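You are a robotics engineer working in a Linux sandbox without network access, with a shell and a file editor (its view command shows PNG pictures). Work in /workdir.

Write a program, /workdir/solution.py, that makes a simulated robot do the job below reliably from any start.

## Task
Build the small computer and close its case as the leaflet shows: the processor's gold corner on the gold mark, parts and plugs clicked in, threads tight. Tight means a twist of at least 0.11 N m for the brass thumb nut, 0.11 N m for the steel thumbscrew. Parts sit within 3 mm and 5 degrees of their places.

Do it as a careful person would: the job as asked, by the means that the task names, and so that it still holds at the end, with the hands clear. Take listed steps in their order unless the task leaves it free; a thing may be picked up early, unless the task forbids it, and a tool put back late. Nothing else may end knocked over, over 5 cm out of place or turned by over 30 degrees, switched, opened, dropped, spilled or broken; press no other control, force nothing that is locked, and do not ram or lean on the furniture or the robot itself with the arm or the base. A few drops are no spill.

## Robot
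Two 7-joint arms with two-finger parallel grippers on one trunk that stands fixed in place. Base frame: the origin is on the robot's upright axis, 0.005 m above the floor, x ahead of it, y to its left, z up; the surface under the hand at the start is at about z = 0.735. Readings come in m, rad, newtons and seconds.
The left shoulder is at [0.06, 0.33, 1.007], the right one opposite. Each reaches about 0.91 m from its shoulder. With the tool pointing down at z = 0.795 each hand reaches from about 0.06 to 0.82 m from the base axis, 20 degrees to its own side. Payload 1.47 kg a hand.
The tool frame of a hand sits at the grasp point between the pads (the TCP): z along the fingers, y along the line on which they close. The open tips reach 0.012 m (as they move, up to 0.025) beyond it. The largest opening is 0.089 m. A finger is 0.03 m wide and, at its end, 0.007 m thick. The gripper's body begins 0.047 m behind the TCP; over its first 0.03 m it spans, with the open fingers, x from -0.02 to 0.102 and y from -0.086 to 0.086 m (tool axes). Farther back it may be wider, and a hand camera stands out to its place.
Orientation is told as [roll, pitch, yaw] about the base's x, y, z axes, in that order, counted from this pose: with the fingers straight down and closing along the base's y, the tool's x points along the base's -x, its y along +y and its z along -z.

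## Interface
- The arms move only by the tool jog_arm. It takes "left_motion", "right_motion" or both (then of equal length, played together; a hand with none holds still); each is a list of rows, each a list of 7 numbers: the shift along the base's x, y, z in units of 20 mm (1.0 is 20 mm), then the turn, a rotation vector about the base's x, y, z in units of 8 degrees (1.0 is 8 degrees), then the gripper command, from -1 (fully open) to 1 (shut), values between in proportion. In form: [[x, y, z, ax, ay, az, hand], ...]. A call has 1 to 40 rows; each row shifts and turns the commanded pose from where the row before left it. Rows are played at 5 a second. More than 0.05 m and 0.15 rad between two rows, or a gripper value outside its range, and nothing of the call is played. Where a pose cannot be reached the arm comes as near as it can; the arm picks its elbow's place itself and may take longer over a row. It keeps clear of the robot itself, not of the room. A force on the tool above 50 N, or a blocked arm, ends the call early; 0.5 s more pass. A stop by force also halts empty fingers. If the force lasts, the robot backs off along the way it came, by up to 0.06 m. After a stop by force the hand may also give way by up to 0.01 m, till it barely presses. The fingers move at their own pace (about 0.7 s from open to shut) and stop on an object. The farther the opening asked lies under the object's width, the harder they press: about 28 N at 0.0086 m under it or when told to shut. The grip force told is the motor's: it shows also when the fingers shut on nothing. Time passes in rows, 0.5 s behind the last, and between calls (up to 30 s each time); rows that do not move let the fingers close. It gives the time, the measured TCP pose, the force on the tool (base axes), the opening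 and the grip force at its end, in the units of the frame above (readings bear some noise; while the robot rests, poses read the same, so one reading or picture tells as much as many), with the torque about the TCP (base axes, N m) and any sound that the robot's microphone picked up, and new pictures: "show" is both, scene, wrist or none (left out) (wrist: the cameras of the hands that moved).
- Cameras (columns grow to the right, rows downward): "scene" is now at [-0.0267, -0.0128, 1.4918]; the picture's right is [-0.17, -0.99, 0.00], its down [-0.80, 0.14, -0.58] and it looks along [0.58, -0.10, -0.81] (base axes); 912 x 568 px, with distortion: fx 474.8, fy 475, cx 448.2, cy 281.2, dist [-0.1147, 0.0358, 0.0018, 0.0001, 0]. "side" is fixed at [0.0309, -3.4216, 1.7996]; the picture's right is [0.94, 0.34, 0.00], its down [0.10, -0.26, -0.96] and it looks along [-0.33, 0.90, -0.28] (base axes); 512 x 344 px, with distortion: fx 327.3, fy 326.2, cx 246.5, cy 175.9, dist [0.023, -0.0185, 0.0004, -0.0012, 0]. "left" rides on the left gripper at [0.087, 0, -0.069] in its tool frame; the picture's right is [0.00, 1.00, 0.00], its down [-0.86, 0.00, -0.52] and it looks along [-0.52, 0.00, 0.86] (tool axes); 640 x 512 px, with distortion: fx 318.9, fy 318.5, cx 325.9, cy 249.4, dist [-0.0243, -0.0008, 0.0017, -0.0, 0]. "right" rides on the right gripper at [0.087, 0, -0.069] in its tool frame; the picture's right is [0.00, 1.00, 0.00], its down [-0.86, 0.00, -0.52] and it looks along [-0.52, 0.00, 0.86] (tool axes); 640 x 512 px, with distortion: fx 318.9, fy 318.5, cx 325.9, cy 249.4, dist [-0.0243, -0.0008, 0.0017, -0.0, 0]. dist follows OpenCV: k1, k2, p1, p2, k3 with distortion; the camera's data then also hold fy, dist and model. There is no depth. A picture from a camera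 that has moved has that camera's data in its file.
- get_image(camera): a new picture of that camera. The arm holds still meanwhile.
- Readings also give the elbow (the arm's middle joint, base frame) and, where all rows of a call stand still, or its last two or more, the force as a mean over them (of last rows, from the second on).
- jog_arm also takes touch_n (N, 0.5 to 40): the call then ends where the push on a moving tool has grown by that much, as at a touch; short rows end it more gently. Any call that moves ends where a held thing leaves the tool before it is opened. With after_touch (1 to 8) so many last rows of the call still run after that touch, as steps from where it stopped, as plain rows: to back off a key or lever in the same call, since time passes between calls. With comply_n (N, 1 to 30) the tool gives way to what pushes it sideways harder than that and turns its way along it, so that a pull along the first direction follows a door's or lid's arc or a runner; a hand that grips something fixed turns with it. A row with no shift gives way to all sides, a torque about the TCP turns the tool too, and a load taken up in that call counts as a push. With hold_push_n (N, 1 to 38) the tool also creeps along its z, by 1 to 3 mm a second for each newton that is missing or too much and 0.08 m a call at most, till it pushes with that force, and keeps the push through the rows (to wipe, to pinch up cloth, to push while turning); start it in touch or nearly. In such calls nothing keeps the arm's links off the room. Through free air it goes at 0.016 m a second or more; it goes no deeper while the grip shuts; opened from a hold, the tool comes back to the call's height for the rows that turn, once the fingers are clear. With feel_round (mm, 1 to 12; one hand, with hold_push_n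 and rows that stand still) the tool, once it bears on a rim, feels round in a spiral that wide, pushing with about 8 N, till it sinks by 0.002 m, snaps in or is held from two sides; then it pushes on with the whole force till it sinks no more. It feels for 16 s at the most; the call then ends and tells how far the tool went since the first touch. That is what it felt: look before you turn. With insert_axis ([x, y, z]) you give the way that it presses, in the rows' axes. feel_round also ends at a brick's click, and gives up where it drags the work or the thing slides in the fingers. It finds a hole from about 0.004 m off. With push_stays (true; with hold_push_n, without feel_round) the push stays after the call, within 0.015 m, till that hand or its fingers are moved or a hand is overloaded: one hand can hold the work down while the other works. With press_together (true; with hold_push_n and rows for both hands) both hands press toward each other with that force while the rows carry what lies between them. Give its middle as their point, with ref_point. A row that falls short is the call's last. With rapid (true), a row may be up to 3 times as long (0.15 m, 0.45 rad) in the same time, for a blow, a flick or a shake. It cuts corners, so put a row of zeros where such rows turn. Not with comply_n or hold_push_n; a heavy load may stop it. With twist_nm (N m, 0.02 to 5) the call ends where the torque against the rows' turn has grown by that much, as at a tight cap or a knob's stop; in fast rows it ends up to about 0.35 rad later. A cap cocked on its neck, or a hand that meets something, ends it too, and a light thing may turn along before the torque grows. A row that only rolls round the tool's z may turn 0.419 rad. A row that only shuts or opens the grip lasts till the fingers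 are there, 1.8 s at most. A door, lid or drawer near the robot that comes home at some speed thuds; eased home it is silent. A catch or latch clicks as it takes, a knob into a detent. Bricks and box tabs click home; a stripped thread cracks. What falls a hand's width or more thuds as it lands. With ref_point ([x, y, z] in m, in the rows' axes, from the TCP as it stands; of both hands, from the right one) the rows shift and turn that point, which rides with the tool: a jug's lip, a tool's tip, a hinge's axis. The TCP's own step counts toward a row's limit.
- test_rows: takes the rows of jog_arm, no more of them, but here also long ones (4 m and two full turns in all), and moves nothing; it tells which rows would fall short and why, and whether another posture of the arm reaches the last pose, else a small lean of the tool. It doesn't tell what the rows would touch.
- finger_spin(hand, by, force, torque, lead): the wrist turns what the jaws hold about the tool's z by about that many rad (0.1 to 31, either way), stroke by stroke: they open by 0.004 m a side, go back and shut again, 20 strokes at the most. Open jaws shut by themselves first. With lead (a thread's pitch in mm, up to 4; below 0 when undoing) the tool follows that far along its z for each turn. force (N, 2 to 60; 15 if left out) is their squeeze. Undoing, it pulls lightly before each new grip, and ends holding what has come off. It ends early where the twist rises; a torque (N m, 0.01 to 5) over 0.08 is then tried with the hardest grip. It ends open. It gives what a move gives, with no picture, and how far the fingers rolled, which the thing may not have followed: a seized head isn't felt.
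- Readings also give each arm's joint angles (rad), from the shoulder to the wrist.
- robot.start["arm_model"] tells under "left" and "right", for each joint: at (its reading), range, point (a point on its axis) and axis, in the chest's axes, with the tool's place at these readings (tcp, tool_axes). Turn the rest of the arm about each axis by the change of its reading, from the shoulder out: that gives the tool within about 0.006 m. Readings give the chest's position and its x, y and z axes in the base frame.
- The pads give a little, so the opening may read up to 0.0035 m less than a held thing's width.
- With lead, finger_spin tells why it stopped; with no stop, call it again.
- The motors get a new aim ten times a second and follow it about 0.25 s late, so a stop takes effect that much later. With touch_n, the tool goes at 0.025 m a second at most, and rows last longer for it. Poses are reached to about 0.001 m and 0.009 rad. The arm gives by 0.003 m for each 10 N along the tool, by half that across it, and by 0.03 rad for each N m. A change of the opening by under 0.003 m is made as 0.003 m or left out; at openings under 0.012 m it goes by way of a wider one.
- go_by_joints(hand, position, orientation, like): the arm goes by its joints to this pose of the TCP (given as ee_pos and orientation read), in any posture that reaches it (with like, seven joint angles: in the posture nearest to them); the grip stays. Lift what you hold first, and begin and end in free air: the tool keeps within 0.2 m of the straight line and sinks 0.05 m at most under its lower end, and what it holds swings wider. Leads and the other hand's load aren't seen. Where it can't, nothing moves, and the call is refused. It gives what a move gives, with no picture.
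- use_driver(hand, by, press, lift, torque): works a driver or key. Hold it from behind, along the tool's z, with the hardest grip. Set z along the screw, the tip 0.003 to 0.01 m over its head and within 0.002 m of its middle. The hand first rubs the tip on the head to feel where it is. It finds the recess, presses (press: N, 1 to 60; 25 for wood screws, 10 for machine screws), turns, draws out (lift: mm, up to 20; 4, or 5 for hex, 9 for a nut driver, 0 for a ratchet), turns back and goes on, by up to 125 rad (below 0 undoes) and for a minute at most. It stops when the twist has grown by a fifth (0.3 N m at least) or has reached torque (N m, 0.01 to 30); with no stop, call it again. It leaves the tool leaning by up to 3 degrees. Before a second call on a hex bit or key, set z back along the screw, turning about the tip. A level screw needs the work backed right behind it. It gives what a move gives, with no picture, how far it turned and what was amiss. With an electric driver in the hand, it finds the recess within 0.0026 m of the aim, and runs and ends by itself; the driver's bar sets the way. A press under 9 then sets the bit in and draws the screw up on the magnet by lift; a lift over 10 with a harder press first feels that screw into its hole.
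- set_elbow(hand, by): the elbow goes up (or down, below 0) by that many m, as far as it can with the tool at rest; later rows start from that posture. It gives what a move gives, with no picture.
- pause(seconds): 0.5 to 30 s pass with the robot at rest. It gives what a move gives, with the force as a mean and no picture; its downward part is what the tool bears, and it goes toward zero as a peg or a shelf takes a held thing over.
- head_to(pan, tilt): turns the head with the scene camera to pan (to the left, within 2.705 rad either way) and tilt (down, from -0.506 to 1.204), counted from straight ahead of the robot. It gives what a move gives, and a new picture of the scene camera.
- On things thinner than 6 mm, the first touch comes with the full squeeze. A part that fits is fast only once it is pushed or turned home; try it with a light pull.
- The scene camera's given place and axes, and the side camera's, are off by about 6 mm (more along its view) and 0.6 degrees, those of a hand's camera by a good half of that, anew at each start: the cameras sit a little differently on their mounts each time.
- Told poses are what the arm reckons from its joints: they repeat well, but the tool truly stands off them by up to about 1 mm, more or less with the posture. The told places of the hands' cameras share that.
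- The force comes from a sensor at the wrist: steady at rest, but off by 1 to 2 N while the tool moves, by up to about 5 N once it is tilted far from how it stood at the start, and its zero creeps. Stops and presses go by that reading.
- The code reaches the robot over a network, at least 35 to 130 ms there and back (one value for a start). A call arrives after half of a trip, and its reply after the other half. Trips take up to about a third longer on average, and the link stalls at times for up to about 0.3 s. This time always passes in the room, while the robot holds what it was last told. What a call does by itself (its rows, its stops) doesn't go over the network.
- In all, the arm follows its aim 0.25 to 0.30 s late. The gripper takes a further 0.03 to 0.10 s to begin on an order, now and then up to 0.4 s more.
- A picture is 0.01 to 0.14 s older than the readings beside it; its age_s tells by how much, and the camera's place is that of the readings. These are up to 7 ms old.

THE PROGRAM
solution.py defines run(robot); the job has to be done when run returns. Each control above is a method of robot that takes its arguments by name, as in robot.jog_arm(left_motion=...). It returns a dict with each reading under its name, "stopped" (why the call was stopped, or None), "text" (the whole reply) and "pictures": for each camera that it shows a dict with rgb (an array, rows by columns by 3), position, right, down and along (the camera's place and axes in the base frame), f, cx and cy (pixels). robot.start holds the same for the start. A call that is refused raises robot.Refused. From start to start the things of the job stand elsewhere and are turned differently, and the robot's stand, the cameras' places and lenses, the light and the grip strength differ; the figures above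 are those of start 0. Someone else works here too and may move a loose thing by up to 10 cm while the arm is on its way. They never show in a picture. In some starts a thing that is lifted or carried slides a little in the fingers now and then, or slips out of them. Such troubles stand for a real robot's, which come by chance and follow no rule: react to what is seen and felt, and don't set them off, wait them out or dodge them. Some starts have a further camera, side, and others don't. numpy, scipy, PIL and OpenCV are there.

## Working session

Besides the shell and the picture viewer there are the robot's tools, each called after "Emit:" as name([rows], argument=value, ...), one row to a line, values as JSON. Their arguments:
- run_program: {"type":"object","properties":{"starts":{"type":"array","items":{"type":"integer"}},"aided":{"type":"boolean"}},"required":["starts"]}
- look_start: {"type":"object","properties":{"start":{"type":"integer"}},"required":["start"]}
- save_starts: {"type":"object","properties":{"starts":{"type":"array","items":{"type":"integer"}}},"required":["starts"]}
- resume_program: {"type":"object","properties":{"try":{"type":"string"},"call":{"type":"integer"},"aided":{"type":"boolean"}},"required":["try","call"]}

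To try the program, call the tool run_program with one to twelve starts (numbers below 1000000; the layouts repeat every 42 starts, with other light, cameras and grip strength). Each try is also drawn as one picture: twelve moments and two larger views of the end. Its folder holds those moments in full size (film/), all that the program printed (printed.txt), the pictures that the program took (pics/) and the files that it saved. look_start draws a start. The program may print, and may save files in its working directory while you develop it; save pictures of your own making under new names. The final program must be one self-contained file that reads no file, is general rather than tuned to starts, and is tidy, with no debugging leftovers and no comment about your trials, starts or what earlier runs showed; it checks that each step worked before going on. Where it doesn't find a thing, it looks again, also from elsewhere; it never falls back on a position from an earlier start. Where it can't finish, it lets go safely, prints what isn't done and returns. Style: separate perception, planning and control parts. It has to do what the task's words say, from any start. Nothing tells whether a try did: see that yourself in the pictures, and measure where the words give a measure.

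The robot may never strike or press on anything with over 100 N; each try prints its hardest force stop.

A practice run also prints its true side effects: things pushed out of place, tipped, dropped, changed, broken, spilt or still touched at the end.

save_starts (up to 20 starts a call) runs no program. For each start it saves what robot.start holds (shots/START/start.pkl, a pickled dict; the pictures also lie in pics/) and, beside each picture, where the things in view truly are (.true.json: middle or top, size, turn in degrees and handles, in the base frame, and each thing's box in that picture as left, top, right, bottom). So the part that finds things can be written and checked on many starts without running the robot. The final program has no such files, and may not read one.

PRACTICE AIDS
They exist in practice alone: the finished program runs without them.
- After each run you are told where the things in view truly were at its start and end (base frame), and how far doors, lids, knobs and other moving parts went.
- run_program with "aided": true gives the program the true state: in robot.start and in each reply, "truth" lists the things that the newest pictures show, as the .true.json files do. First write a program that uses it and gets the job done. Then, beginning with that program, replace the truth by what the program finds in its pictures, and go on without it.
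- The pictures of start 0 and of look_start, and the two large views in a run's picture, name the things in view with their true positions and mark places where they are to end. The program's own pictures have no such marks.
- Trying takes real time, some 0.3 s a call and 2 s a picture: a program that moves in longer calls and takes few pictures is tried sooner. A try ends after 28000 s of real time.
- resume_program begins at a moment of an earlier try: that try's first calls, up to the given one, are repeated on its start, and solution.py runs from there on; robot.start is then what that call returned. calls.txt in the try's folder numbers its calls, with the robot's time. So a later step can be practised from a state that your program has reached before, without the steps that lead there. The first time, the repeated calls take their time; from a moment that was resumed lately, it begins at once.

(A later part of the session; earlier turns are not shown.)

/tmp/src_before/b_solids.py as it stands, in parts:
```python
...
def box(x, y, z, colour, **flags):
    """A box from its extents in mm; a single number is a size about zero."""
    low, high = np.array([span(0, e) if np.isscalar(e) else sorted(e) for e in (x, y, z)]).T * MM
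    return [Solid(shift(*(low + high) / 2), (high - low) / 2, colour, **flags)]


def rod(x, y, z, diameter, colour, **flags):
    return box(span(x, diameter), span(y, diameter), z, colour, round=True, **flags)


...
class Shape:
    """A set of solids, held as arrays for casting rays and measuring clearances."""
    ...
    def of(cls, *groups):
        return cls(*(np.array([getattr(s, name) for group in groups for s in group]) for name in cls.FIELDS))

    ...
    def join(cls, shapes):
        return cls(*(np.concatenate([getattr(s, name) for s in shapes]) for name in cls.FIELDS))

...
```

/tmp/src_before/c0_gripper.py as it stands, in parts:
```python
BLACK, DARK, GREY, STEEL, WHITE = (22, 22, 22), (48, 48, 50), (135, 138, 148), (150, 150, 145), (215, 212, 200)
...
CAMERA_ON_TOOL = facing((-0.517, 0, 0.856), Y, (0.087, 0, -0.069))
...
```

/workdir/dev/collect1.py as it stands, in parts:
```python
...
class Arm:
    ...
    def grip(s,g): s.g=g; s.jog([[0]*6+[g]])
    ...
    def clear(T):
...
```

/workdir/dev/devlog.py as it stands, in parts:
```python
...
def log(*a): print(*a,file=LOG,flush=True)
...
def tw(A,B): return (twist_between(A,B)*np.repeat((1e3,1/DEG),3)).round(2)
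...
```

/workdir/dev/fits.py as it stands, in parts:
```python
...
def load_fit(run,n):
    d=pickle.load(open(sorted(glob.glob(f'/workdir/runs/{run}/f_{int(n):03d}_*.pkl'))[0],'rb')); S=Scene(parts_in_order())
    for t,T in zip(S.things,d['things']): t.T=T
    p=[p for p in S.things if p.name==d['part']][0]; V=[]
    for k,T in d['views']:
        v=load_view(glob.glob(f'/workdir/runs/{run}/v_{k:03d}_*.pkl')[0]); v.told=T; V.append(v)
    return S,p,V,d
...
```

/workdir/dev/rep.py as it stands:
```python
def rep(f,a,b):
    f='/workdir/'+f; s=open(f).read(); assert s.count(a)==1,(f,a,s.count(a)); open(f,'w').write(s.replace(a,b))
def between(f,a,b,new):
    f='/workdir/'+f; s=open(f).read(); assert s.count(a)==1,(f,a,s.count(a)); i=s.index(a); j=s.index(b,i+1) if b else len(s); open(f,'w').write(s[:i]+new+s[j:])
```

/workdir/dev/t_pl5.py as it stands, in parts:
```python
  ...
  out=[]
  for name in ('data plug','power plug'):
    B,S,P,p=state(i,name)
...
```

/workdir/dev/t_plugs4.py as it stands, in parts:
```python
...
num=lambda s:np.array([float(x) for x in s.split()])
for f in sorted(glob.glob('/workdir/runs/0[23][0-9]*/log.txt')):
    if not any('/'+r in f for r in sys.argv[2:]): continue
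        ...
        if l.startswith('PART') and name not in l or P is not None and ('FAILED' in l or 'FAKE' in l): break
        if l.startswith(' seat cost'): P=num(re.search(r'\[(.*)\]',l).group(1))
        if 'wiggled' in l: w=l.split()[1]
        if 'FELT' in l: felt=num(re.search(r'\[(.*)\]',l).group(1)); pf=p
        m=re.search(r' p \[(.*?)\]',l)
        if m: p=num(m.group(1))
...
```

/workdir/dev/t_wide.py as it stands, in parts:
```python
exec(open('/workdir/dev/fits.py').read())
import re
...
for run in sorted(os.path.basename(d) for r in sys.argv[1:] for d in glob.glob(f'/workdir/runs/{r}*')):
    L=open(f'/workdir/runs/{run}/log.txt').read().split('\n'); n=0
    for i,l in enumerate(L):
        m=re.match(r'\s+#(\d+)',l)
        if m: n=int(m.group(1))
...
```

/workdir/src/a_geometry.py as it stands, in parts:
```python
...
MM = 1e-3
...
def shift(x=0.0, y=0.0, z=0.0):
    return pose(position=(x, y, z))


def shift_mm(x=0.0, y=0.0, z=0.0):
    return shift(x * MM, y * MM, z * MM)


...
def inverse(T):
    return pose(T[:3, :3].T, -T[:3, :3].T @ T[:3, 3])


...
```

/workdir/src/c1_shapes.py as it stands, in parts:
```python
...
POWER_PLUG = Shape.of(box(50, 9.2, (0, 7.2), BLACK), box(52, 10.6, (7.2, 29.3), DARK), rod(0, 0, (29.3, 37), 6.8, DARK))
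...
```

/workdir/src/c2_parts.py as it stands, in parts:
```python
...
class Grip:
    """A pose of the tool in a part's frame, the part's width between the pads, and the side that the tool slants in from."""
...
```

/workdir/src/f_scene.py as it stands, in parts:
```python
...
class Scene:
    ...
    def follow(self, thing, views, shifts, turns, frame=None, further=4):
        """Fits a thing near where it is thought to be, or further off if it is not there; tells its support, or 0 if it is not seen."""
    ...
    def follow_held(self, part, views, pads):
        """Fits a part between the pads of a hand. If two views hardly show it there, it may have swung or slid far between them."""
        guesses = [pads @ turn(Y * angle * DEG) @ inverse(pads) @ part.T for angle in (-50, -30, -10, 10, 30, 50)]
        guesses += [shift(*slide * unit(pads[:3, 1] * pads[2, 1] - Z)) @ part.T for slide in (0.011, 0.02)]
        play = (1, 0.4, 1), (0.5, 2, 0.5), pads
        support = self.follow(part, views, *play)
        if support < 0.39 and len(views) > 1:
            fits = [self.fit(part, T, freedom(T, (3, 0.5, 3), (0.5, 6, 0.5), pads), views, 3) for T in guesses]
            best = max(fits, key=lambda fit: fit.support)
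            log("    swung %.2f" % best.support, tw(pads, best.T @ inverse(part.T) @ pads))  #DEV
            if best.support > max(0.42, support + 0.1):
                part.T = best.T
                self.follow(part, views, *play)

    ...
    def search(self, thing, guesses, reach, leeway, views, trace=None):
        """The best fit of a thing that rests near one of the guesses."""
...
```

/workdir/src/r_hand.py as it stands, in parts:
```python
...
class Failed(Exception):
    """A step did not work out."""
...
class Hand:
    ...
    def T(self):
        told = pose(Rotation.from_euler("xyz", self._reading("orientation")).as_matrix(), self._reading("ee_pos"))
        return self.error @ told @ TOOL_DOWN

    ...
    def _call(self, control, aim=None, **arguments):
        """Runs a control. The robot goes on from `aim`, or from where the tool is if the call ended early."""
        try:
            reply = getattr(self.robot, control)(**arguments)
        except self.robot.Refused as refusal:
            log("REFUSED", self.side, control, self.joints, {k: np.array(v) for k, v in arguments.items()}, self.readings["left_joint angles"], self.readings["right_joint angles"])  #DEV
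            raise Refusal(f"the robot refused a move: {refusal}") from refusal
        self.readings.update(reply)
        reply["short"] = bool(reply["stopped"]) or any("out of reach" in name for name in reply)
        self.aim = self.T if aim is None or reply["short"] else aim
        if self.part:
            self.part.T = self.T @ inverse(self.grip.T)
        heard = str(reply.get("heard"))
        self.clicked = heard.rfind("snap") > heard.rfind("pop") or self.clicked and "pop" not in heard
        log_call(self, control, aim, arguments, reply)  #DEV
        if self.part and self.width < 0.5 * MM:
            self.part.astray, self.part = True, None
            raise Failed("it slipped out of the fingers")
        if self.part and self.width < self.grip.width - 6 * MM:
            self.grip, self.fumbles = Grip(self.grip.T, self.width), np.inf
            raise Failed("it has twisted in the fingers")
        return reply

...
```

```bash
cd /workdir; cat > dev/t_plugs5.py <<'E'
exec(open('/workdir/dev/fits.py').read())
import re
note_fit=log=lambda *a:None
num=lambda s:np.array([float(x) for x in s.split()]); name='power plug'; R=collections.defaultdict(list)
ONE=Shape.of(box(50, 9.2, (0, 7.2), DARK), box(52, 10.6, (7.2, 29.3), DARK), rod(0, 0, (29.3, 37), 6.8, DARK, sharp=False))
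VAR=dict(A=(POWER_PLUG,(1,.4,1),(.5,2,.5),4),B=(POWER_PLUG,(1,.4,1),(.5,2,.5),(4,1,4,1,4,1)),C=(POWER_PLUG,(.7,.3,.7),(.3,1.3,.3),(6,1,6,1,5,1)),D=(ONE,(1,.4,1),(.5,2,.5),4),E=(ONE,(1,.4,1),(.5,2,.5),(4,1,4,1,4,1)))
for f in sorted(glob.glob('/workdir/runs/0[23][0-9]*/log.txt')):
    if not any('/'+r in f for r in sys.argv[1:]): continue
    run=f.split('/')[-2]; L=[re.sub(r'\s+',' ',l).replace('[ ','[').replace(' ]',']') for l in open(f)]
    try: a=next(i for i,l in enumerate(L) if l.startswith('PART '+name))
    except StopIteration: continue
    P=None; e=None; k=None
    for i,l in enumerate(L[a+1:],a+1):
        if l.startswith('PART') and name not in l or P is not None and ('FAILED' in l or 'FAKE' in l): break
        if l.startswith(' seat cost'): P=num(re.search(r'\[(.*)\]',l).group(1))
        m=re.match(r' #(\d+)',l)
        if m: n=int(m.group(1))
        if P is not None and k is None and 'follow' in l: k=n+2
        if P is not None and 'snap' in l:
            j=next(j for j in range(i+1,i+9) if ' p [' in L[j]); p=num(re.search(r' p \[(.*?)\]',L[j]).group(1))
            y=np.radians((P[5]+90)%180-90); e=np.array([[np.cos(y),np.sin(y),0],[-np.sin(y),np.cos(y),0],[0,0,1]])@(p-P[:3]); break
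    if k is None or run=='032_start110': continue
    S,p,V,d=load_fit(run,k); T0=p.T; pads=V[0].T@inverse(CAMERA_ON_TOOL)@shift(z=.015); TT=T0@shift_mm(*-(np.zeros(3) if e is None else e)); out=[]
    for v,(shape,sh,tu,fur) in VAR.items():
        p.T=T0; p.shape=shape; S.follow(p,V,sh,tu,pads,fur); x=tw(TT,p.T); R[v].append(x); out.append('%s %.1f %.1f %.1f r%.0f'%(v,*x[:3],x[4]))
    if max(abs(R[v][-1][:3]).max() for v in VAR)>1.5: print(run.replace('_start',':'),'?' if e is None else '',' | '.join(out),flush=True)
for v in VAR: print(v,np.sqrt(np.mean(np.square(R[v]),0)),np.median(np.abs(R[v]),0))
E
(OMP_NUM_THREADS=1 python3 dev/t_plugs5.py 025 027 031 > /tmp/a1 & OMP_NUM_THREADS=1 python3 dev/t_plugs5.py 032 > /tmp/a2; wait); cat /tmp/a1 /tmp/a2; grep -n "def box\|def rod" -A6 src/b_solids.py | head -30
```

```text
025:68  A -1.2 -0.1 0.2 r-1 | B -1.2 0.0 0.1 r-1 | C -1.2 0.1 0.1 r-1 | D -1.6 0.3 -0.1 r1 | E -1.6 0.4 -0.1 r1
025:69  A -0.4 -2.0 -0.7 r-1 | B -0.1 -1.2 -1.2 r-1 | C -0.6 -0.8 -1.8 r0 | D -0.9 -0.9 -2.1 r1 | E -0.9 -0.9 -2.1 r1
025:71  A -1.2 1.5 0.2 r1 | B -1.8 1.5 0.0 r2 | C -1.9 1.5 -0.1 r2 | D -1.8 1.8 -0.1 r2 | E -1.9 1.4 0.1 r2
025:85  A -0.0 -0.5 -1.6 r2 | B -0.0 -0.5 -1.6 r2 | C -0.0 -0.5 -1.6 r2 | D -0.1 -0.5 -1.6 r2 | E -0.1 -0.5 -1.6 r2
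025:86  A 0.3 0.6 0.8 r0 | B 0.3 0.6 0.8 r0 | C 0.3 0.6 0.8 r0 | D 0.2 0.6 1.4 r2 | E -3.7 0.8 -2.8 r7
027:88 ? A 3.3 -0.1 -1.2 r-2 | B 3.3 -0.1 -1.2 r-2 | C -0.0 0.1 -0.3 r-0 | D 3.3 -0.1 -1.1 r-2 | E 3.3 -0.1 -1.1 r-2
027:89  A -0.6 2.2 0.3 r0 | B -0.6 1.9 0.4 r0 | C -0.6 1.8 0.5 r0 | D -0.6 2.0 0.4 r0 | E -0.6 1.8 0.7 r0
027:98  A 0.2 2.5 0.4 r-0 | B 0.2 1.7 1.0 r-0 | C 0.2 1.7 1.0 r-0 | D 0.3 2.2 0.8 r-0 | E 0.3 1.7 1.1 r-0
027:99  A -0.2 0.1 -0.0 r0 | B -0.3 0.1 -0.0 r0 | C -0.1 -0.3 0.2 r-0 | D 0.7 -0.4 -2.7 r2 | E 0.8 -0.2 -2.9 r2
031:103  A -1.6 -0.1 -0.2 r0 | B -1.6 -0.1 -0.2 r0 | C -1.6 0.0 -0.2 r0 | D -2.3 -0.0 -0.5 r0 | E -2.3 -0.0 -0.5 r0
031:107 ? A -1.3 -0.0 -1.7 r0 | B -1.3 -0.0 -1.7 r0 | C -1.2 -0.0 -2.7 r-2 | D -1.4 -1.3 -2.3 r-0 | E -1.2 -0.1 -2.8 r-3
031:108  A 1.1 0.0 -5.9 r-2 | B 1.1 0.3 -6.1 r-2 | C -0.2 0.8 -0.1 r1 | D 1.0 0.3 -6.1 r-2 | E 1.0 0.4 -6.2 r-2
031:109  A -1.4 0.3 0.4 r-0 | B -1.8 0.3 0.7 r1 | C -1.8 0.3 0.7 r1 | D -1.8 0.6 0.7 r1 | E -1.8 0.3 0.7 r1
A [1.01 0.92 1.2  0.73 1.09 0.59] [0.72 0.35 0.31 0.18 0.82 0.42]
B [1.08 0.74 1.28 0.23 1.1  0.47] [0.8  0.34 0.41 0.15 0.76 0.39]
C [0.86 0.7  0.83 0.1  1.01 0.3 ] [0.6  0.42 0.36 0.06 0.54 0.19]
D [1.15 0.86 1.44 0.59 1.17 0.63] [0.91 0.54 0.44 0.22 1.07 0.44]
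E [1.32 0.75 1.55 0.18 1.67 0.48] [0.92 0.41 0.52 0.13 1.07 0.31]
032:107  A -0.9 -1.9 -0.3 r0 | B -0.9 -1.9 -0.3 r0 | C -0.9 -1.8 -0.3 r0 | D -1.0 -1.7 -1.5 r-0 | E -1.0 -1.7 -1.5 r-0
032:108 ? A -1.1 -0.2 -1.6 r0 | B -1.1 -0.4 -1.5 r0 | C -1.1 -0.4 -1.5 r0 | D -1.2 -0.2 -1.6 r0 | E -1.1 -0.4 -1.4 r0
032:88  A -0.6 -2.4 0.3 r1 | B -0.1 -1.4 0.6 r0 | C -0.1 -1.3 0.7 r0 | D -0.6 -2.4 0.4 r1 | E -0.1 -1.4 0.8 r0
032:95 ? A 1.1 0.2 -6.5 r0 | B 1.9 -0.7 0.4 r1 | C 1.9 -0.7 0.4 r1 | D 1.9 -0.6 0.4 r1 | E 1.9 -0.7 0.5 r1
A [0.79 1.14 2.3  1.08 0.63 1.05] [0.74 0.32 0.43 0.89 0.4  0.7 ]
B [0.93 0.93 0.79 0.29 0.58 0.53] [0.74 0.4  0.42 0.23 0.3  0.33]
C [0.92 0.91 0.77 0.12 0.58 0.31] [0.7  0.42 0.42 0.1  0.27 0.21]
D [0.91 1.12 0.84 0.78 0.53 0.99] [0.59 0.44 0.4  0.71 0.44 0.5 ]
E [0.94 0.9  0.91 0.3  0.64 0.52] [0.75 0.41 0.8  0.22 0.52 0.31]
16:def box(x, y, z, colour, **flags):
17-    """A box from its extents in mm; a single number is a size about zero."""
18-    low, high = np.array([span(0, e) if np.isscalar(e) else sorted(e) for e in (x, y, z)]).T * MM
19-    return [Solid(shift(*(low + high) / 2), (high - low) / 2, colour, **flags)]
20-
21-
22:def rod(x, y, z, diameter, colour, **flags):
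23-    return box(span(x, diameter), span(y, diameter), z, colour, round=True, **flags)
24-
25-
26-def well(x, y, z, wall, colour, **flags):
27-    """Four walls round an opening."""
28-    wide = (y[0] - wall, y[1] + wall)
```

```bash
cd /workdir; python3 - <<'E'
exec(open('/workdir/dev/rep.py').read())
f='src/f_scene.py'
rep(f,'''        play = (1, 0.4, 1), (0.5, 2, 0.5), pads
''','''        play = (1, 0.4, 1), (0.5, 2, 0.5), pads
        if part.shape is POWER_PLUG:  # its lead and its shadow look much like it, so a shift needs more evidence
            play = (0.7, 0.3, 0.7), (0.3, 1.3, 0.3), pads, (6, 1, 6, 1, 6, 1)
''')
E
cat > /tmp/x.py <<'E'
exec(open('/workdir/dev/fits.py').read())
import re
note_fit=lambda *a:None; LL=[]; log=lambda *a:LL.append(' '.join(map(str,a)))
for s in (108,69,95,110):
    run='032_start%d'%s; L=open(f'/workdir/runs/{run}/log.txt').read().split('\n')
    for i,l in enumerate(L):
        m=re.match(r'\s+#(\d+)',l)
        if m: n=int(m.group(1))
        if 'follow power' in l and 'watch' in L[i-2]:
            S,p,V,d=load_fit(run,n+2); pads=V[0].T@inverse(CAMERA_ON_TOOL)@shift(z=.015); LL.clear(); S.follow_held(p,V,pads)
            print(s,re.sub(r'\s+',' ',l[22:]),'|',re.sub(r'\s+',' ',' '.join(LL)[22:]))
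E
OMP_NUM_THREADS=1 python3 /tmp/x.py; python3 - <<'E'
import glob,re,collections
D=collections.defaultdict(list)
for f in sorted(glob.glob('/workdir/runs/0[23][0-9]_*/log.txt')):
    if f.split('/')[3][:3] not in('025','027','031','032'): continue
    part='';on=None
    for l in open(f):
        if l.startswith('PART'): part=re.sub(r' cpu.*','',l[5:].strip()); on=None
        if 'plug' not in part: continue
        if 'touch_n\': 8' in l or 'touch_n\': 3' in l: D[part].append(float(re.search(r' w (\S+)',l).group(1)))
for k,v in D.items(): print(k,sorted(collections.Counter(round(x*2)/2 for x in v).items()))
E
```

```text
108 near 0.56 far 0.59 c 0.56 n 255 moved [-1.5 0.71 1.16 1.14 -0.43 -0.51] | near 0.55 far 0.55 c 0.57 n 271 moved [-1.44 0.54 0.99 0.27 -0.3 -0.31]
108 near 0.53 far 0.57 c 0.45 n 203 moved [-1.37 0.18 -1.58 0.91 -8.9 1.04] | near 0.38 far 0.51 c 0.47 n 223 moved [-1.6 0.18 -2.7 -0.02 -8.73 0.3 ]
69 near 0.54 far 0.54 c 0.46 n 398 moved [-0.47 -0.17 0.51 0.09 -0.7 -0.32] | near 0.55 far 0.55 c 0.46 n 377 moved [-0.45 -0.15 0.46 0.21 -0.6 -0.22]
69 near 0.58 far 0.59 c 0.48 n 399 moved [-1.79 1.4 -2.72 -0.54 0.23 -0.43] | near 0.33 far 0.58 c 0.48 n 398 moved [-1.7 1.37 -2.71 -0.01 -0.09 -0.07]
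95 near 0.47 far 0.55 c 0.51 n 233 moved [-1.39 0.72 6.47 1.56 0.01 1.61] | near 0.44 far 0.62 c 0.52 n 220 moved [ 2.22 0.79 0.36 0.1 -0.56 -0.1 ]
95 near 0.58 far 0.48 c 0.42 n 205 moved [-0.69 0.15 -0.89 -0.1 -7.64 -0.18] | near 0.45 far 0.56 c 0.41 n 212 moved [-0.25 0.16 -0.82 -0.07 -8.14 -0.18]
110 near 0.19 far 0.31 c 0.40 n 364 moved [ 7.73 -3.09 -3.18 0.26 3.45 -1.4 ] | near 0.21 far 0.27 c 0.34 n 320 moved [-0.75 -0.2 -1.99 -0.01 -0.42 0.02] swung 0.27 [-5.04 -0.32 -3.19 -0.06 10.86 -0.73]
110 near 0.54 far 0.54 c 0.42 n 206 moved [ 0.46 0.26 -0.01 -0.09 0.48 0.25] | near 0.58 far 0.58 c 0.42 n 180 moved [ 0.39 0.17 0.08 -0.14 0.45 0.33]
110 near 0.36 far 0.51 c 0.34 n 170 moved [-2.9 -0.23 -1.51 -0.42 -7.48 -0.7 ] | near 0.31 far 0.55 c 0.34 n 129 moved [-3.09 -0.39 -1.1 -0.01 -7.9 -0.15]
data plug [(0.0, 3), (8.5, 87), (9.0, 8), (16.0, 42)]
power plug [(6.0, 4), (6.5, 2), (10.5, 22), (11.0, 133), (11.5, 2), (30.0, 49), (30.5, 2), (52.0, 1)]
```

```bash
cd /workdir; python3 - <<'E' && W=400 dev/dry.sh 107 plug cooler && ./build.sh dev/full.py && echo built
exec(open('/workdir/dev/rep.py').read())
f='src/r_hand.py'
rep(f,'''        if self.part and self.width < self.grip.width - 6 * MM:
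''','''        if self.part and self.at_lead and self.width < self.grip.width - 1.8 * MM:
            self.grip, self.fumbles = Grip(shift(z=0.02) @ self.grip.T, self.width), np.inf
            raise Failed("the fingers have slid from the plug onto its lead")
        if self.part and self.width < self.grip.width - 6 * MM:
''')
E
```

```text
==start 107views 18
 cooler pick right 1 cost 0.49 width 58.0 open 75.9 seat cost 0.03 open 75.9 
 data plug pick right 6 cost 7.00 width 15.7 open 19.9 hand over 3 cost 4.42 + 0.71 seat cost 0.64 open 17.1 
 power plug pick right 6 cost 7.94 width 29.3 open 42.0 hand over 5 cost 5.40 + 2.48 seat cost 1.41 open 16.8 
built
```

Emit:
run_program(starts=[112,113,114,115,126,127,128,129,130,131,132,133])

```text
start 112: the program ran to its end; ended at 2615 s after 1419 calls; force stops 0; side effects: none; picture: runs/033_start112/film.png
truly, at the start (base frame, m): black case hood middle [0.566, -0.413, 0.825], turned -109.0 degrees; square processor middle [0.307, 0.108, 0.767], turned -87.0 degrees; low fan cooler middle [0.368, 0.418, 0.769], turned -78.0 degrees; blue memory module middle [0.522, 0.582, 0.771], turned -85.0 degrees; blue memory module middle [0.526, 0.545, 0.771], turned -85.0 degrees; green network card middle [0.532, 0.496, 0.792], turned -85.0 degrees; red sound card middle [0.536, 0.45, 0.792], turned -85.0 degrees; solid-state disk middle [0.384, 0.524, 0.804], turned -108.0 degrees; solid-state disk middle [0.346, 0.537, 0.804], turned -108.0 degrees; solid-state disk middle [0.309, 0.549, 0.804], turned -108.0 degrees; clock cell middle [0.31, 0.051, 0.763], turned -87.0 degrees; brass thumb nut middle [0.292, 0.185, 0.756], turned 98.0 degrees; brass thumb nut middle [0.282, 0.282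, 0.756], turned -7.0 degrees; orange heat sink middle [0.346, 0.321, 0.759], turned -132.0 degrees; white case fan middle [0.576, 0.339, 0.761], turned 21.0 degrees; black power plug middle [0.549, -0.052, 0.8], turned 91.0 degrees
truly, at the end (base frame, m): black case hood middle [0.493, 0.094, 0.831], turned -89.0 degrees; low fan cooler middle [0.486, 0.145, 0.796], turned 91.0 degrees; green network card middle [0.549, 0.237, 0.803], turned -89.0 degrees; red sound card middle [0.549, 0.197, 0.803], turned -89.0 degrees; steel thumbscrew middle [0.595, 0.017, 0.875], turned -5.0 degrees; steel thumbscrew middle [0.592, 0.173, 0.875], turned -41.0 degrees; disk holder middle [0.346, 0.537, 0.764], turned -108.0 degrees; card holder middle [0.528, 0.512, 0.762], turned -85.0 degrees
The computer is built and its case is closed.

start 113: the program ran to its end; ended at 2191 s after 1216 calls; force stops 0; side effects: mini cell on the floor; picture: runs/033_start113/film.png
truly, at the start (base frame, m): black case hood middle [0.659, -0.184, 0.812], turned -1.0 degrees; square processor middle [0.345, 0.232, 0.754], turned -83.0 degrees; low fan cooler middle [0.526, 0.712, 0.756], turned 101.0 degrees; blue memory module middle [0.501, 0.596, 0.758], turned -89.0 degrees; blue memory module middle [0.501, 0.558, 0.758], turned -89.0 degrees; green network card middle [0.504, 0.509, 0.778], turned -90.0 degrees; red sound card middle [0.504, 0.463, 0.778], turned -90.0 degrees; solid-state disk middle [0.361, 0.554, 0.791], turned -82.0 degrees; solid-state disk middle [0.321, 0.549, 0.791], turned -82.0 degrees; clock cell middle [0.352, 0.175, 0.749], turned -83.0 degrees; brass thumb nut middle [0.315, 0.006, 0.743], turned 29.0 degrees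; brass thumb nut middle [0.44, 0.36, 0.743], turned 152.0 degrees; orange heat sink middle [0.543, 0.386, 0.746], turned -138.0 degrees; white case fan middle [0.313, 0.4, 0.748], turned 3.0 degrees; black power plug middle [0.588, -0.001, 0.787], turned 97.0 degrees; red data plug middle [0.537, -0.007, 0.786], turned 151.0 degrees
truly, at the end (base frame, m): black case hood middle [0.659, -0.184, 0.812], turned -1.0 degrees; low fan cooler middle [0.504, 0.188, 0.783], turned -83.0 degrees; green network card middle [0.504, 0.509, 0.778], turned -90.0 degrees; red sound card middle [0.504, 0.463, 0.778], turned -90.0 degrees; brass thumb nut middle [0.46, 0.183, 0.791], turned -132.0 degrees; brass thumb nut middle [0.548, 0.194, 0.791], turned 145.0 degrees; orange heat sink middle [0.543, 0.386, 0.746], turned -138.0 degrees; white case fan middle [0.313, 0.4, 0.748], turned 3.0 degrees; black power plug middle [0.588, -0.001, 0.787], turned 97.0 degrees; red data plug middle [0.537, -0.007, 0.786], turned 155.0 degrees; steel thumbscrew middle [0.367, -0.144, 0.744], turned 70.0 degrees; steel thumbscrew middle [0.393, -0.209, 0.744], turned 9.0 degrees; disk holder middle [0.321, 0.549, 0.751], turned -82.0 degrees; card holder middle [0.502, 0.529, 0.749], turned -89.0 degrees
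Gave up, as the fingers missed it.
Not done: clock cell, heat sink, left memory module, right memory module, sound card, network card, case fan, data plug, power plug, rear disk, middle disk, front disk, hood, left thumbscrew, right thumbscrew.

start 114: the program ran to its end; ended at 2657 s after 1417 calls; force stops 0; side effects: none; picture: runs/033_start114/film.png
truly, at the start (base frame, m): black case hood middle [0.678, -0.297, 0.812], turned -178.0 degrees; square processor middle [0.321, 0.14, 0.754], turned -87.0 degrees; low fan cooler middle [0.359, 0.325, 0.756], turned -87.0 degrees; blue memory module middle [0.588, 0.439, 0.758], turned -104.0 degrees; blue memory module middle [0.579, 0.402, 0.758], turned -104.0 degrees; green network card middle [0.569, 0.354, 0.779], turned -104.0 degrees; red sound card middle [0.558, 0.309, 0.779], turned -104.0 degrees; solid-state disk middle [0.39, 0.419, 0.791], turned -85.0 degrees; solid-state disk middle [0.351, 0.416, 0.791], turned -85.0 degrees; solid-state disk middle [0.311, 0.413, 0.791], turned -85.0 degrees; clock cell middle [0.325, 0.083, 0.75], turned -87.0 degrees; brass thumb nut middle [0.272, -0.11, 0.741], turned 76.0 degrees; brass thumb nut middle [0.35, 0.042, 0.746], turned -133.0 degrees; orange heat sink middle [0.275, 0.497, 0.746], turned 32.0 degrees; white case fan middle [0.391, 0.251, 0.748], turned -19.0 degrees; black power plug middle [0.571, -0.109, 0.788], turned 93.0 degrees
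truly, at the end (base frame, m): black case hood middle [0.507, 0.033, 0.818], turned -87.0 degrees; low fan cooler middle [0.499, 0.085, 0.783], turned 93.0 degrees; red sound card middle [0.56, 0.139, 0.79], turned -87.0 degrees; steel thumbscrew middle [0.613, -0.038, 0.863], turned 62.0 degrees; steel thumbscrew middle [0.604, 0.117, 0.863], turned -101.0 degrees; disk holder middle [0.349, 0.416, 0.751], turned -85.0 degrees; card holder middle [0.571, 0.371, 0.749], turned -104.0 degrees
The computer is built and its case is closed.

start 115: the program ran to its end; ended at 2802 s after 1458 calls; force stops 0; side effects: none; picture: runs/033_start115/film.png
truly, at the start (base frame, m): black case hood middle [0.446, -0.47, 0.823], turned -176.0 degrees; square processor middle [0.377, 0.131, 0.765], turned -98.0 degrees; low fan cooler middle [0.55, 0.562, 0.767], turned -104.0 degrees; blue memory module middle [0.646, 0.418, 0.769], turned -96.0 degrees; blue memory module middle [0.642, 0.38, 0.769], turned -96.0 degrees; green network card middle [0.639, 0.331, 0.79], turned -96.0 degrees; red sound card middle [0.634, 0.285, 0.79], turned -96.0 degrees; solid-state disk middle [0.502, 0.428, 0.802], turned -102.0 degrees; solid-state disk middle [0.463, 0.437, 0.802], turned -102.0 degrees; solid-state disk middle [0.424, 0.446, 0.802], turned -102.0 degrees; clock cell middle [0.369, 0.075, 0.761], turned -98.0 degrees; brass thumb nut middle [0.445, 0.315, 0.754], turned -155.0 degrees; brass thumb nut middle [0.61, -0.248, 0.754], turned 80.0 degrees; orange heat sink middle [0.36, 0.216, 0.757], turned 121.0 degrees; white case fan middle [0.552, 0.206, 0.759], turned 19.0 degrees; black power plug middle [0.562, -0.177, 0.798],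 turned 83.0 degrees
truly, at the end (base frame, m): black case hood middle [0.526, -0.026, 0.829], turned -97.0 degrees; low fan cooler middle [0.529, 0.027, 0.794], turned -97.0 degrees; blue memory module middle [0.518, -0.048, 0.78], turned -97.0 degrees; green network card middle [0.604, 0.108, 0.801], turned -98.0 degrees; red sound card middle [0.599, 0.068, 0.801], turned -97.0 degrees; solid-state disk middle [0.447, -0.141, 0.809], turned -98.0 degrees; white case fan middle [0.627, -0.012, 0.827], turned -97.0 degrees; black power plug middle [0.539, -0.08, 0.78], turned 83.0 degrees; steel thumbscrew middle [0.638, 0.039, 0.873], turned -129.0 degrees; steel thumbscrew middle [0.617, -0.116, 0.873], turned 180.0 degrees; disk holder middle [0.463, 0.437, 0.762], turned -102.0 degrees; card holder middle [0.639, 0.347, 0.76], turned -95.0 degrees
The computer is built and its case is closed.

start 126: the program ran to its end; ended at 3059 s after 1577 calls; force stops 0; side effects: none; picture: runs/033_start126/film.png
truly, at the start (base frame, m): black case hood middle [0.526, -0.434, 0.811], turned 178.0 degrees; square processor middle [0.415, 0.077, 0.753], turned -104.0 degrees; low fan cooler middle [0.462, 0.261, 0.755], turned -102.0 degrees; blue memory module middle [0.751, 0.386, 0.757], turned -113.0 degrees; blue memory module middle [0.737, 0.351, 0.757], turned -113.0 degrees; green network card middle [0.719, 0.306, 0.778], turned -113.0 degrees; red sound card middle [0.702, 0.263, 0.778], turned -113.0 degrees; solid-state disk middle [0.552, 0.373, 0.79], turned -108.0 degrees; solid-state disk middle [0.514, 0.386, 0.79], turned -108.0 degrees; solid-state disk middle [0.476, 0.398, 0.79], turned -108.0 degrees; clock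 cell middle [0.401, 0.022, 0.749], turned -104.0 degrees; brass thumb nut middle [0.733, 0.145, 0.742], turned -134.0 degrees; brass thumb nut middle [0.366, 0.149, 0.742], turned -28.0 degrees; orange heat sink middle [0.612, 0.466, 0.745], turned -45.0 degrees; white case fan middle [0.555, 0.182, 0.747], turned 76.0 degrees; black power plug middle [0.572, -0.214, 0.786], turned 76.0 degrees
truly, at the end (base frame, m): black case hood middle [0.553, -0.06, 0.817], turned -104.0 degrees; low fan cooler middle [0.561, -0.007, 0.782], turned -104.0 degrees; green network card middle [0.644, 0.065, 0.789], turned -103.0 degrees; red sound card middle [0.635, 0.026, 0.789], turned -103.0 degrees; white case fan middle [0.654, -0.057, 0.815], turned -103.0 degrees; steel thumbscrew middle [0.633, -0.159, 0.861], turned -175.0 degrees; steel thumbscrew middle [0.67, -0.008, 0.861], turned -84.0 degrees; disk holder middle [0.514, 0.386, 0.75], turned -108.0 degrees
The computer is built and its case is closed.

start 127: the program ran to its end; ended at 2553 s after 1433 calls; force stops 0; side effects: none; picture: runs/033_start127/film.png
truly, at the start (base frame, m): black case hood middle [0.362, -0.483, 0.817], turned -97.0 degrees; square processor middle [0.362, 0.039, 0.76], turned -100.0 degrees; low fan cooler middle [0.479, 0.223, 0.761], turned -108.0 degrees; blue memory module middle [0.672, 0.253, 0.763], turned -110.0 degrees; blue memory module middle [0.659, 0.218, 0.763], turned -110.0 degrees; green network card middle [0.644, 0.171, 0.784], turned -110.0 degrees; red sound card middle [0.628, 0.128, 0.784], turned -110.0 degrees; solid-state disk middle [0.479, 0.342, 0.796], turned -122.0 degrees; solid-state disk middle [0.445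, 0.363, 0.796], turned -122.0 degrees; solid-state disk middle [0.411, 0.384, 0.796], turned -122.0 degrees; clock cell middle [0.353, -0.017, 0.755], turned -100.0 degrees; brass thumb nut middle [0.312, 0.008, 0.748], turned 4.0 degrees; brass thumb nut middle [0.372, -0.085, 0.748], turned 171.0 degrees; orange heat sink middle [0.45, 0.125, 0.751], turned -173.0 degrees; white case fan middle [0.372, 0.143, 0.754], turned -31.0 degrees; black power plug middle [0.549, -0.259, 0.793], turned 80.0 degrees
truly, at the end (base frame, m): black case hood middle [0.519, -0.105, 0.823], turned -100.0 degrees; blue memory module middle [0.51, -0.129, 0.774], turned -100.0 degrees; green network card middle [0.602, 0.024, 0.795], turned -101.0 degrees; red sound card middle [0.595, -0.016, 0.795], turned -101.0 degrees; solid-state disk middle [0.465, -0.224, 0.803], turned -100.0 degrees; white case fan middle [0.62, -0.097, 0.821], turned -100.0 degrees; black power plug middle [0.53, -0.161, 0.774], turned 80.0 degrees; steel thumbscrew middle [0.607, -0.2, 0.868], turned -138.0 degrees; steel thumbscrew middle [0.633, -0.046, 0.868], turned 165.0 degrees; disk holder middle [0.444, 0.363, 0.756], turned -121.0 degrees
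The computer is built and its case is closed.

start 128: the program ran to its end; ended at 2916 s after 1598 calls; force stops 0; side effects: none; picture: runs/033_start128/film.png
truly, at the start (base frame, m): black case hood middle [0.713, -0.467, 0.819], turned 101.0 degrees; square processor middle [0.451, -0.046, 0.761], turned -81.0 degrees; low fan cooler middle [0.494, 0.225, 0.763], turned -15.0 degrees; blue memory module middle [0.666, 0.332, 0.765], turned -80.0 degrees; blue memory module middle [0.672, 0.295, 0.765], turned -80.0 degrees; green network card middle [0.681, 0.247, 0.786], turned -81.0 degrees; red sound card middle [0.689, 0.201, 0.786], turned -81.0 degrees; solid-state disk middle [0.537, 0.364, 0.798], turned -97.0 degrees; solid-state disk middle [0.498, 0.369, 0.798], turned -97.0 degrees; solid-state disk middle [0.458, 0.374, 0.798], turned -97.0 degrees; clock cell middle [0.46, -0.103, 0.757], turned -81.0 degrees; brass thumb nut middle [0.409, 0.031, 0.75], turned 18.0 degrees; brass thumb nut middle [0.468, -0.306, 0.754], turned 10.0 degrees; orange heat sink middle [0.465, 0.128, 0.753], turned -86.0 degrees; white case fan middle [0.38, 0.176, 0.755], turned 98.0 degrees; black power plug middle [0.706, -0.223, 0.794], turned 96.0 degrees
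truly, at the end (base frame, m): black case hood middle [0.636, -0.083, 0.825], turned -84.0 degrees; low fan cooler middle [0.626, -0.033, 0.79], turned -84.0 degrees; red sound card middle [0.685, 0.024, 0.797], turned -84.0 degrees; solid-state disk middle [0.556, -0.217, 0.805], turned 96.0 degrees; solid-state disk middle [0.586, -0.214, 0.805], turned 96.0 degrees; solid-state disk middle [0.615, -0.211, 0.805], turned 96.0 degrees; clock cell middle [0.541, -0.018, 0.769], turned 95.0 degrees; white case fan middle [0.731, -0.047, 0.823], turned -84.0 degrees; steel thumbscrew middle [0.729, 0.005, 0.869], turned 24.0 degrees; steel thumbscrew middle [0.746, -0.15, 0.869], turned -49.0 degrees; disk holder middle [0.497, 0.369, 0.758], turned -98.0 degrees
The computer is built and its case is closed.

start 129: the program ran to its end; ended at 2548 s after 1397 calls; force stops 0; side effects: none; picture: runs/033_start129/film.png
truly, at the start (base frame, m): black case hood middle [0.459, -0.449, 0.823], turned 87.0 degrees; square processor middle [0.3, 0.134, 0.766], turned -84.0 degrees; low fan cooler middle [0.316, 0.317, 0.767], turned 107.0 degrees; blue memory module middle [0.56, 0.517, 0.769], turned -81.0 degrees; blue memory module middle [0.566, 0.479, 0.769], turned -81.0 degrees; green network card middle [0.575, 0.431, 0.79], turned -81.0 degrees; red sound card middle [0.582, 0.386, 0.79], turned -81.0 degrees; solid-state disk middle [0.437, 0.47, 0.802], turned -105.0 degrees; solid-state disk middle [0.398, 0.481, 0.802], turned -105.0 degrees; solid-state disk middle [0.36, 0.491, 0.802], turned -105.0 degrees; clock cell middle [0.306, 0.077, 0.761], turned -84.0 degrees; brass thumb nut middle [0.434, -0.202, 0.754],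 turned 119.0 degrees; orange heat sink middle [0.337, 0.24, 0.757], turned -83.0 degrees; white case fan middle [0.595, 0.276, 0.76], turned 12.0 degrees; black power plug middle [0.56, -0.103, 0.799], turned 96.0 degrees; red data plug middle [0.509, -0.109, 0.797], turned 150.0 degrees
truly, at the end (base frame, m): black case hood middle [0.49, 0.037, 0.829], turned -84.0 degrees; low fan cooler middle [0.48, 0.087, 0.794], turned 96.0 degrees; green network card middle [0.534, 0.184, 0.801], turned -84.0 degrees; red sound card middle [0.538, 0.144, 0.801], turned -83.0 degrees; clock cell middle [0.394, 0.101, 0.773], turned 97.0 degrees; orange heat sink middle [0.415, 0.157, 0.774], turned -85.0 degrees; white case fan middle [0.584, 0.072, 0.827], turned -84.0 degrees; steel thumbscrew middle [0.599, -0.031, 0.874], turned 173.0 degrees; steel thumbscrew middle [0.583, 0.124, 0.874], turned 178.0 degrees; disk holder middle [0.398, 0.481, 0.762], turned -105.0 degrees; card holder middle [0.571, 0.445, 0.761], turned -81.0 degrees
The computer is built and its case is closed.

start 130: the program ran to its end; ended at 2689 s after 1442 calls; force stops 0; side effects: none; picture: runs/033_start130/film.png
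truly, at the start (base frame, m): black case hood middle [0.637, -0.426, 0.822], turned 81.0 degrees; square processor middle [0.363, 0.107, 0.765], turned -74.0 degrees; low fan cooler middle [0.443, 0.553, 0.766], turned -34.0 degrees; blue memory module middle [0.598, 0.405, 0.768], turned -74.0 degrees; blue memory module middle [0.608, 0.369, 0.768], turned -74.0 degrees; green network card middle [0.623, 0.322, 0.789], turned -74.0 degrees; red sound card middle [0.636, 0.278, 0.789], turned -74.0 degrees; solid-state disk middle [0.457, 0.418, 0.801], turned -46.0 degrees; solid-state disk middle [0.428, 0.39, 0.801], turned -46.0 degrees; solid-state disk middle [0.399, 0.362, 0.801], turned -46.0 degrees; clock cell middle [0.379, 0.052, 0.76], turned -74.0 degrees; brass thumb nut middle [0.405, -0.135, 0.754], turned 9.0 degrees; brass thumb nut middle [0.46, -0.185, 0.753], turned 108.0 degrees; orange heat sink middle [0.405, 0.24, 0.756], turned -22.0 degrees; white case fan middle [0.739, 0.071, 0.759], turned 99.0 degrees; black power plug middle [0.66, -0.105, 0.798], turned 104.0 degrees
truly, at the end (base frame, m): black case hood middle [0.542, 0.014, 0.828], turned -77.0 degrees; low fan cooler middle [0.526, 0.063, 0.793], turned 103.0 degrees; red sound card middle [0.577, 0.127, 0.8], turned -76.0 degrees; solid-state disk middle [0.48, -0.13, 0.808], turned -77.0 degrees; solid-state disk middle [0.51, -0.123, 0.808], turned 104.0 degrees; solid-state disk middle [0.539, -0.116, 0.808], turned -76.0 degrees; white case fan middle [0.632, 0.062, 0.826], turned -76.0 degrees; disk holder middle [0.427, 0.39, 0.761], turned -46.0 degrees; card holder middle [0.617, 0.337, 0.76], turned -74.0 degrees
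The computer is built and its case is closed.

start 131: the program ran to its end; ended at 3736 s after 2129 calls; force stops 12, the hardest at 177 N; side effects: none; picture: runs/033_start131/film.png
truly, at the start (base frame, m): black case hood middle [0.728, -0.437, 0.812], turned -164.0 degrees; square processor middle [0.476, 0.129, 0.755], turned -97.0 degrees; low fan cooler middle [0.496, 0.256, 0.756], turned 128.0 degrees; blue memory module middle [0.706, 0.443, 0.758], turned -93.0 degrees; blue memory module middle [0.704, 0.405, 0.758], turned -93.0 degrees; green network card middle [0.702, 0.356, 0.779], turned -93.0 degrees; red sound card middle [0.7, 0.31, 0.779], turned -93.0 degrees; solid-state disk middle [0.558, 0.389, 0.791], turned -101.0 degrees; solid-state disk middle [0.519, 0.396, 0.791], turned -101.0 degrees; solid-state disk middle [0.479, 0.403, 0.791], turned -101.0 degrees; clock cell middle [0.469, 0.073, 0.75], turned -97.0 degrees; brass thumb nut middle [0.397, -0.069, 0.744], turned 3.0 degrees; brass thumb nut middle [0.416, -0.215, 0.744], turned -4.0 degrees; orange heat sink middle [0.691, 0.186, 0.746], turned 109.0 degrees; white case fan middle [0.625, 0.245, 0.766], turned -99.0 degrees; black power plug middle [0.658, -0.191, 0.788], turned 82.0 degrees
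truly, at the end (base frame, m): black case hood middle [0.568, -0.022, 0.818], turned -88.0 degrees; low fan cooler middle [0.56, 0.03, 0.783], turned -88.0 degrees; green network card middle [0.622, 0.122, 0.791], turned -88.0 degrees; red sound card middle [0.623, 0.082, 0.791], turned -89.0 degrees; orange heat sink middle [0.501, 0.104, 0.764], turned -88.0 degrees; steel thumbscrew middle [0.495, -0.296, 0.745], turned 77.0 degrees; disk holder middle [0.518, 0.396, 0.751], turned -100.0 degrees
Gave up, as the left hand was stopped on its way.
Not done: left thumbscrew, right thumbscrew.

start 132: the program ran to its end; ended at 3201 s after 1689 calls; force stops 0; side effects: mini screw on the floor; picture: runs/033_start132/film.png
truly, at the start (base frame, m): black case hood middle [0.479, -0.437, 0.815], turned 151.0 degrees; square processor middle [0.367, 0.122, 0.757], turned -98.0 degrees; low fan cooler middle [0.396, 0.243, 0.759], turned 35.0 degrees; blue memory module middle [0.679, 0.404, 0.761], turned -99.0 degrees; blue memory module middle [0.673, 0.366, 0.761], turned -99.0 degrees; green network card middle [0.667, 0.318, 0.782], turned -99.0 degrees; red sound card middle [0.66, 0.272, 0.782], turned -99.0 degrees; solid-state disk middle [0.529, 0.408, 0.794], turned -82.0 degrees; solid-state disk middle [0.489, 0.402, 0.794], turned -82.0 degrees; solid-state disk middle [0.45, 0.396, 0.794], turned -82.0 degrees; clock cell middle [0.359, 0.065, 0.752], turned -98.0 degrees; brass thumb nut middle [0.258, -0.316, 0.746], turned 155.0 degrees; brass thumb nut middle [0.318, 0.071, 0.747], turned -88.0 degrees; orange heat sink middle [0.619, 0.191, 0.749], turned -111.0 degrees; white case fan middle [0.725, 0.167,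 0.751], turned -87.0 degrees; black power plug middle [0.539, -0.193, 0.79], turned 79.0 degrees
truly, at the end (base frame, m): black case hood middle [0.513, -0.037, 0.821], turned -101.0 degrees; low fan cooler middle [0.519, 0.013, 0.786], turned -101.0 degrees; green network card middle [0.6, 0.089, 0.793], turned -102.0 degrees; red sound card middle [0.592, 0.05, 0.793], turned -102.0 degrees; white case fan middle [0.615, -0.032, 0.819], turned -102.0 degrees; steel thumbscrew middle [0.629, 0.018, 0.865], turned -73.0 degrees; disk holder middle [0.489, 0.402, 0.754], turned -82.0 degrees
Gave up, as the robot refused a move: it found no way there; nothing moved.
Not done: right thumbscrew.

start 133: the program ran to its end; ended at 2743 s after 1417 calls; force stops 0; side effects: none; picture: runs/033_start133/film.png
truly, at the start (base frame, m): black case hood middle [0.507, -0.434, 0.823], turned -84.0 degrees; square processor middle [0.356, 0.095, 0.765], turned -81.0 degrees; low fan cooler middle [0.403, 0.239, 0.767], turned -103.0 degrees; blue memory module middle [0.574, 0.436, 0.769], turned -82.0 degrees; blue memory module middle [0.579, 0.398, 0.769], turned -82.0 degrees; green network card middle [0.588, 0.35, 0.79], turned -82.0 degrees; red sound card middle [0.594, 0.305, 0.79], turned -82.0 degrees; solid-state disk middle [0.45, 0.386, 0.802], turned -115.0 degrees; solid-state disk middle [0.414, 0.403, 0.802], turned -115.0 degrees; solid-state disk middle [0.377, 0.42, 0.802], turned -115.0 degrees; clock cell middle [0.366, 0.038, 0.76], turned -81.0 degrees; brass thumb nut middle [0.394, -0.229, 0.754], turned 83.0 degrees; brass thumb nut middle [0.306, 0.159, 0.754], turned -78.0 degrees; orange heat sink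 middle [0.545, 0.235, 0.757], turned -110.0 degrees; white case fan middle [0.274, 0.305, 0.759], turned 80.0 degrees; black power plug middle [0.617, -0.157, 0.798], turned 98.0 degrees
truly, at the end (base frame, m): black case hood middle [0.544, -0.02, 0.829], turned -82.0 degrees; low fan cooler middle [0.532, 0.03, 0.794], turned 98.0 degrees; green network card middle [0.584, 0.129, 0.801], turned -83.0 degrees; red sound card middle [0.589, 0.089, 0.801], turned -82.0 degrees; solid-state disk middle [0.466, -0.156, 0.809], turned -82.0 degrees; solid-state disk middle [0.496, -0.152, 0.809], turned 98.0 degrees; solid-state disk middle [0.526, -0.148, 0.809], turned -83.0 degrees; white case fan middle [0.637, 0.019, 0.827], turned -82.0 degrees; steel thumbscrew middle [0.634, 0.071, 0.873], turned -152.0 degrees; steel thumbscrew middle [0.655, -0.084, 0.873], turned 174.0 degrees; disk holder middle [0.413, 0.403, 0.762], turned -116.0 degrees; card holder middle [0.583, 0.369, 0.76], turned -84.0 degrees
The computer is built and its case is closed.
```

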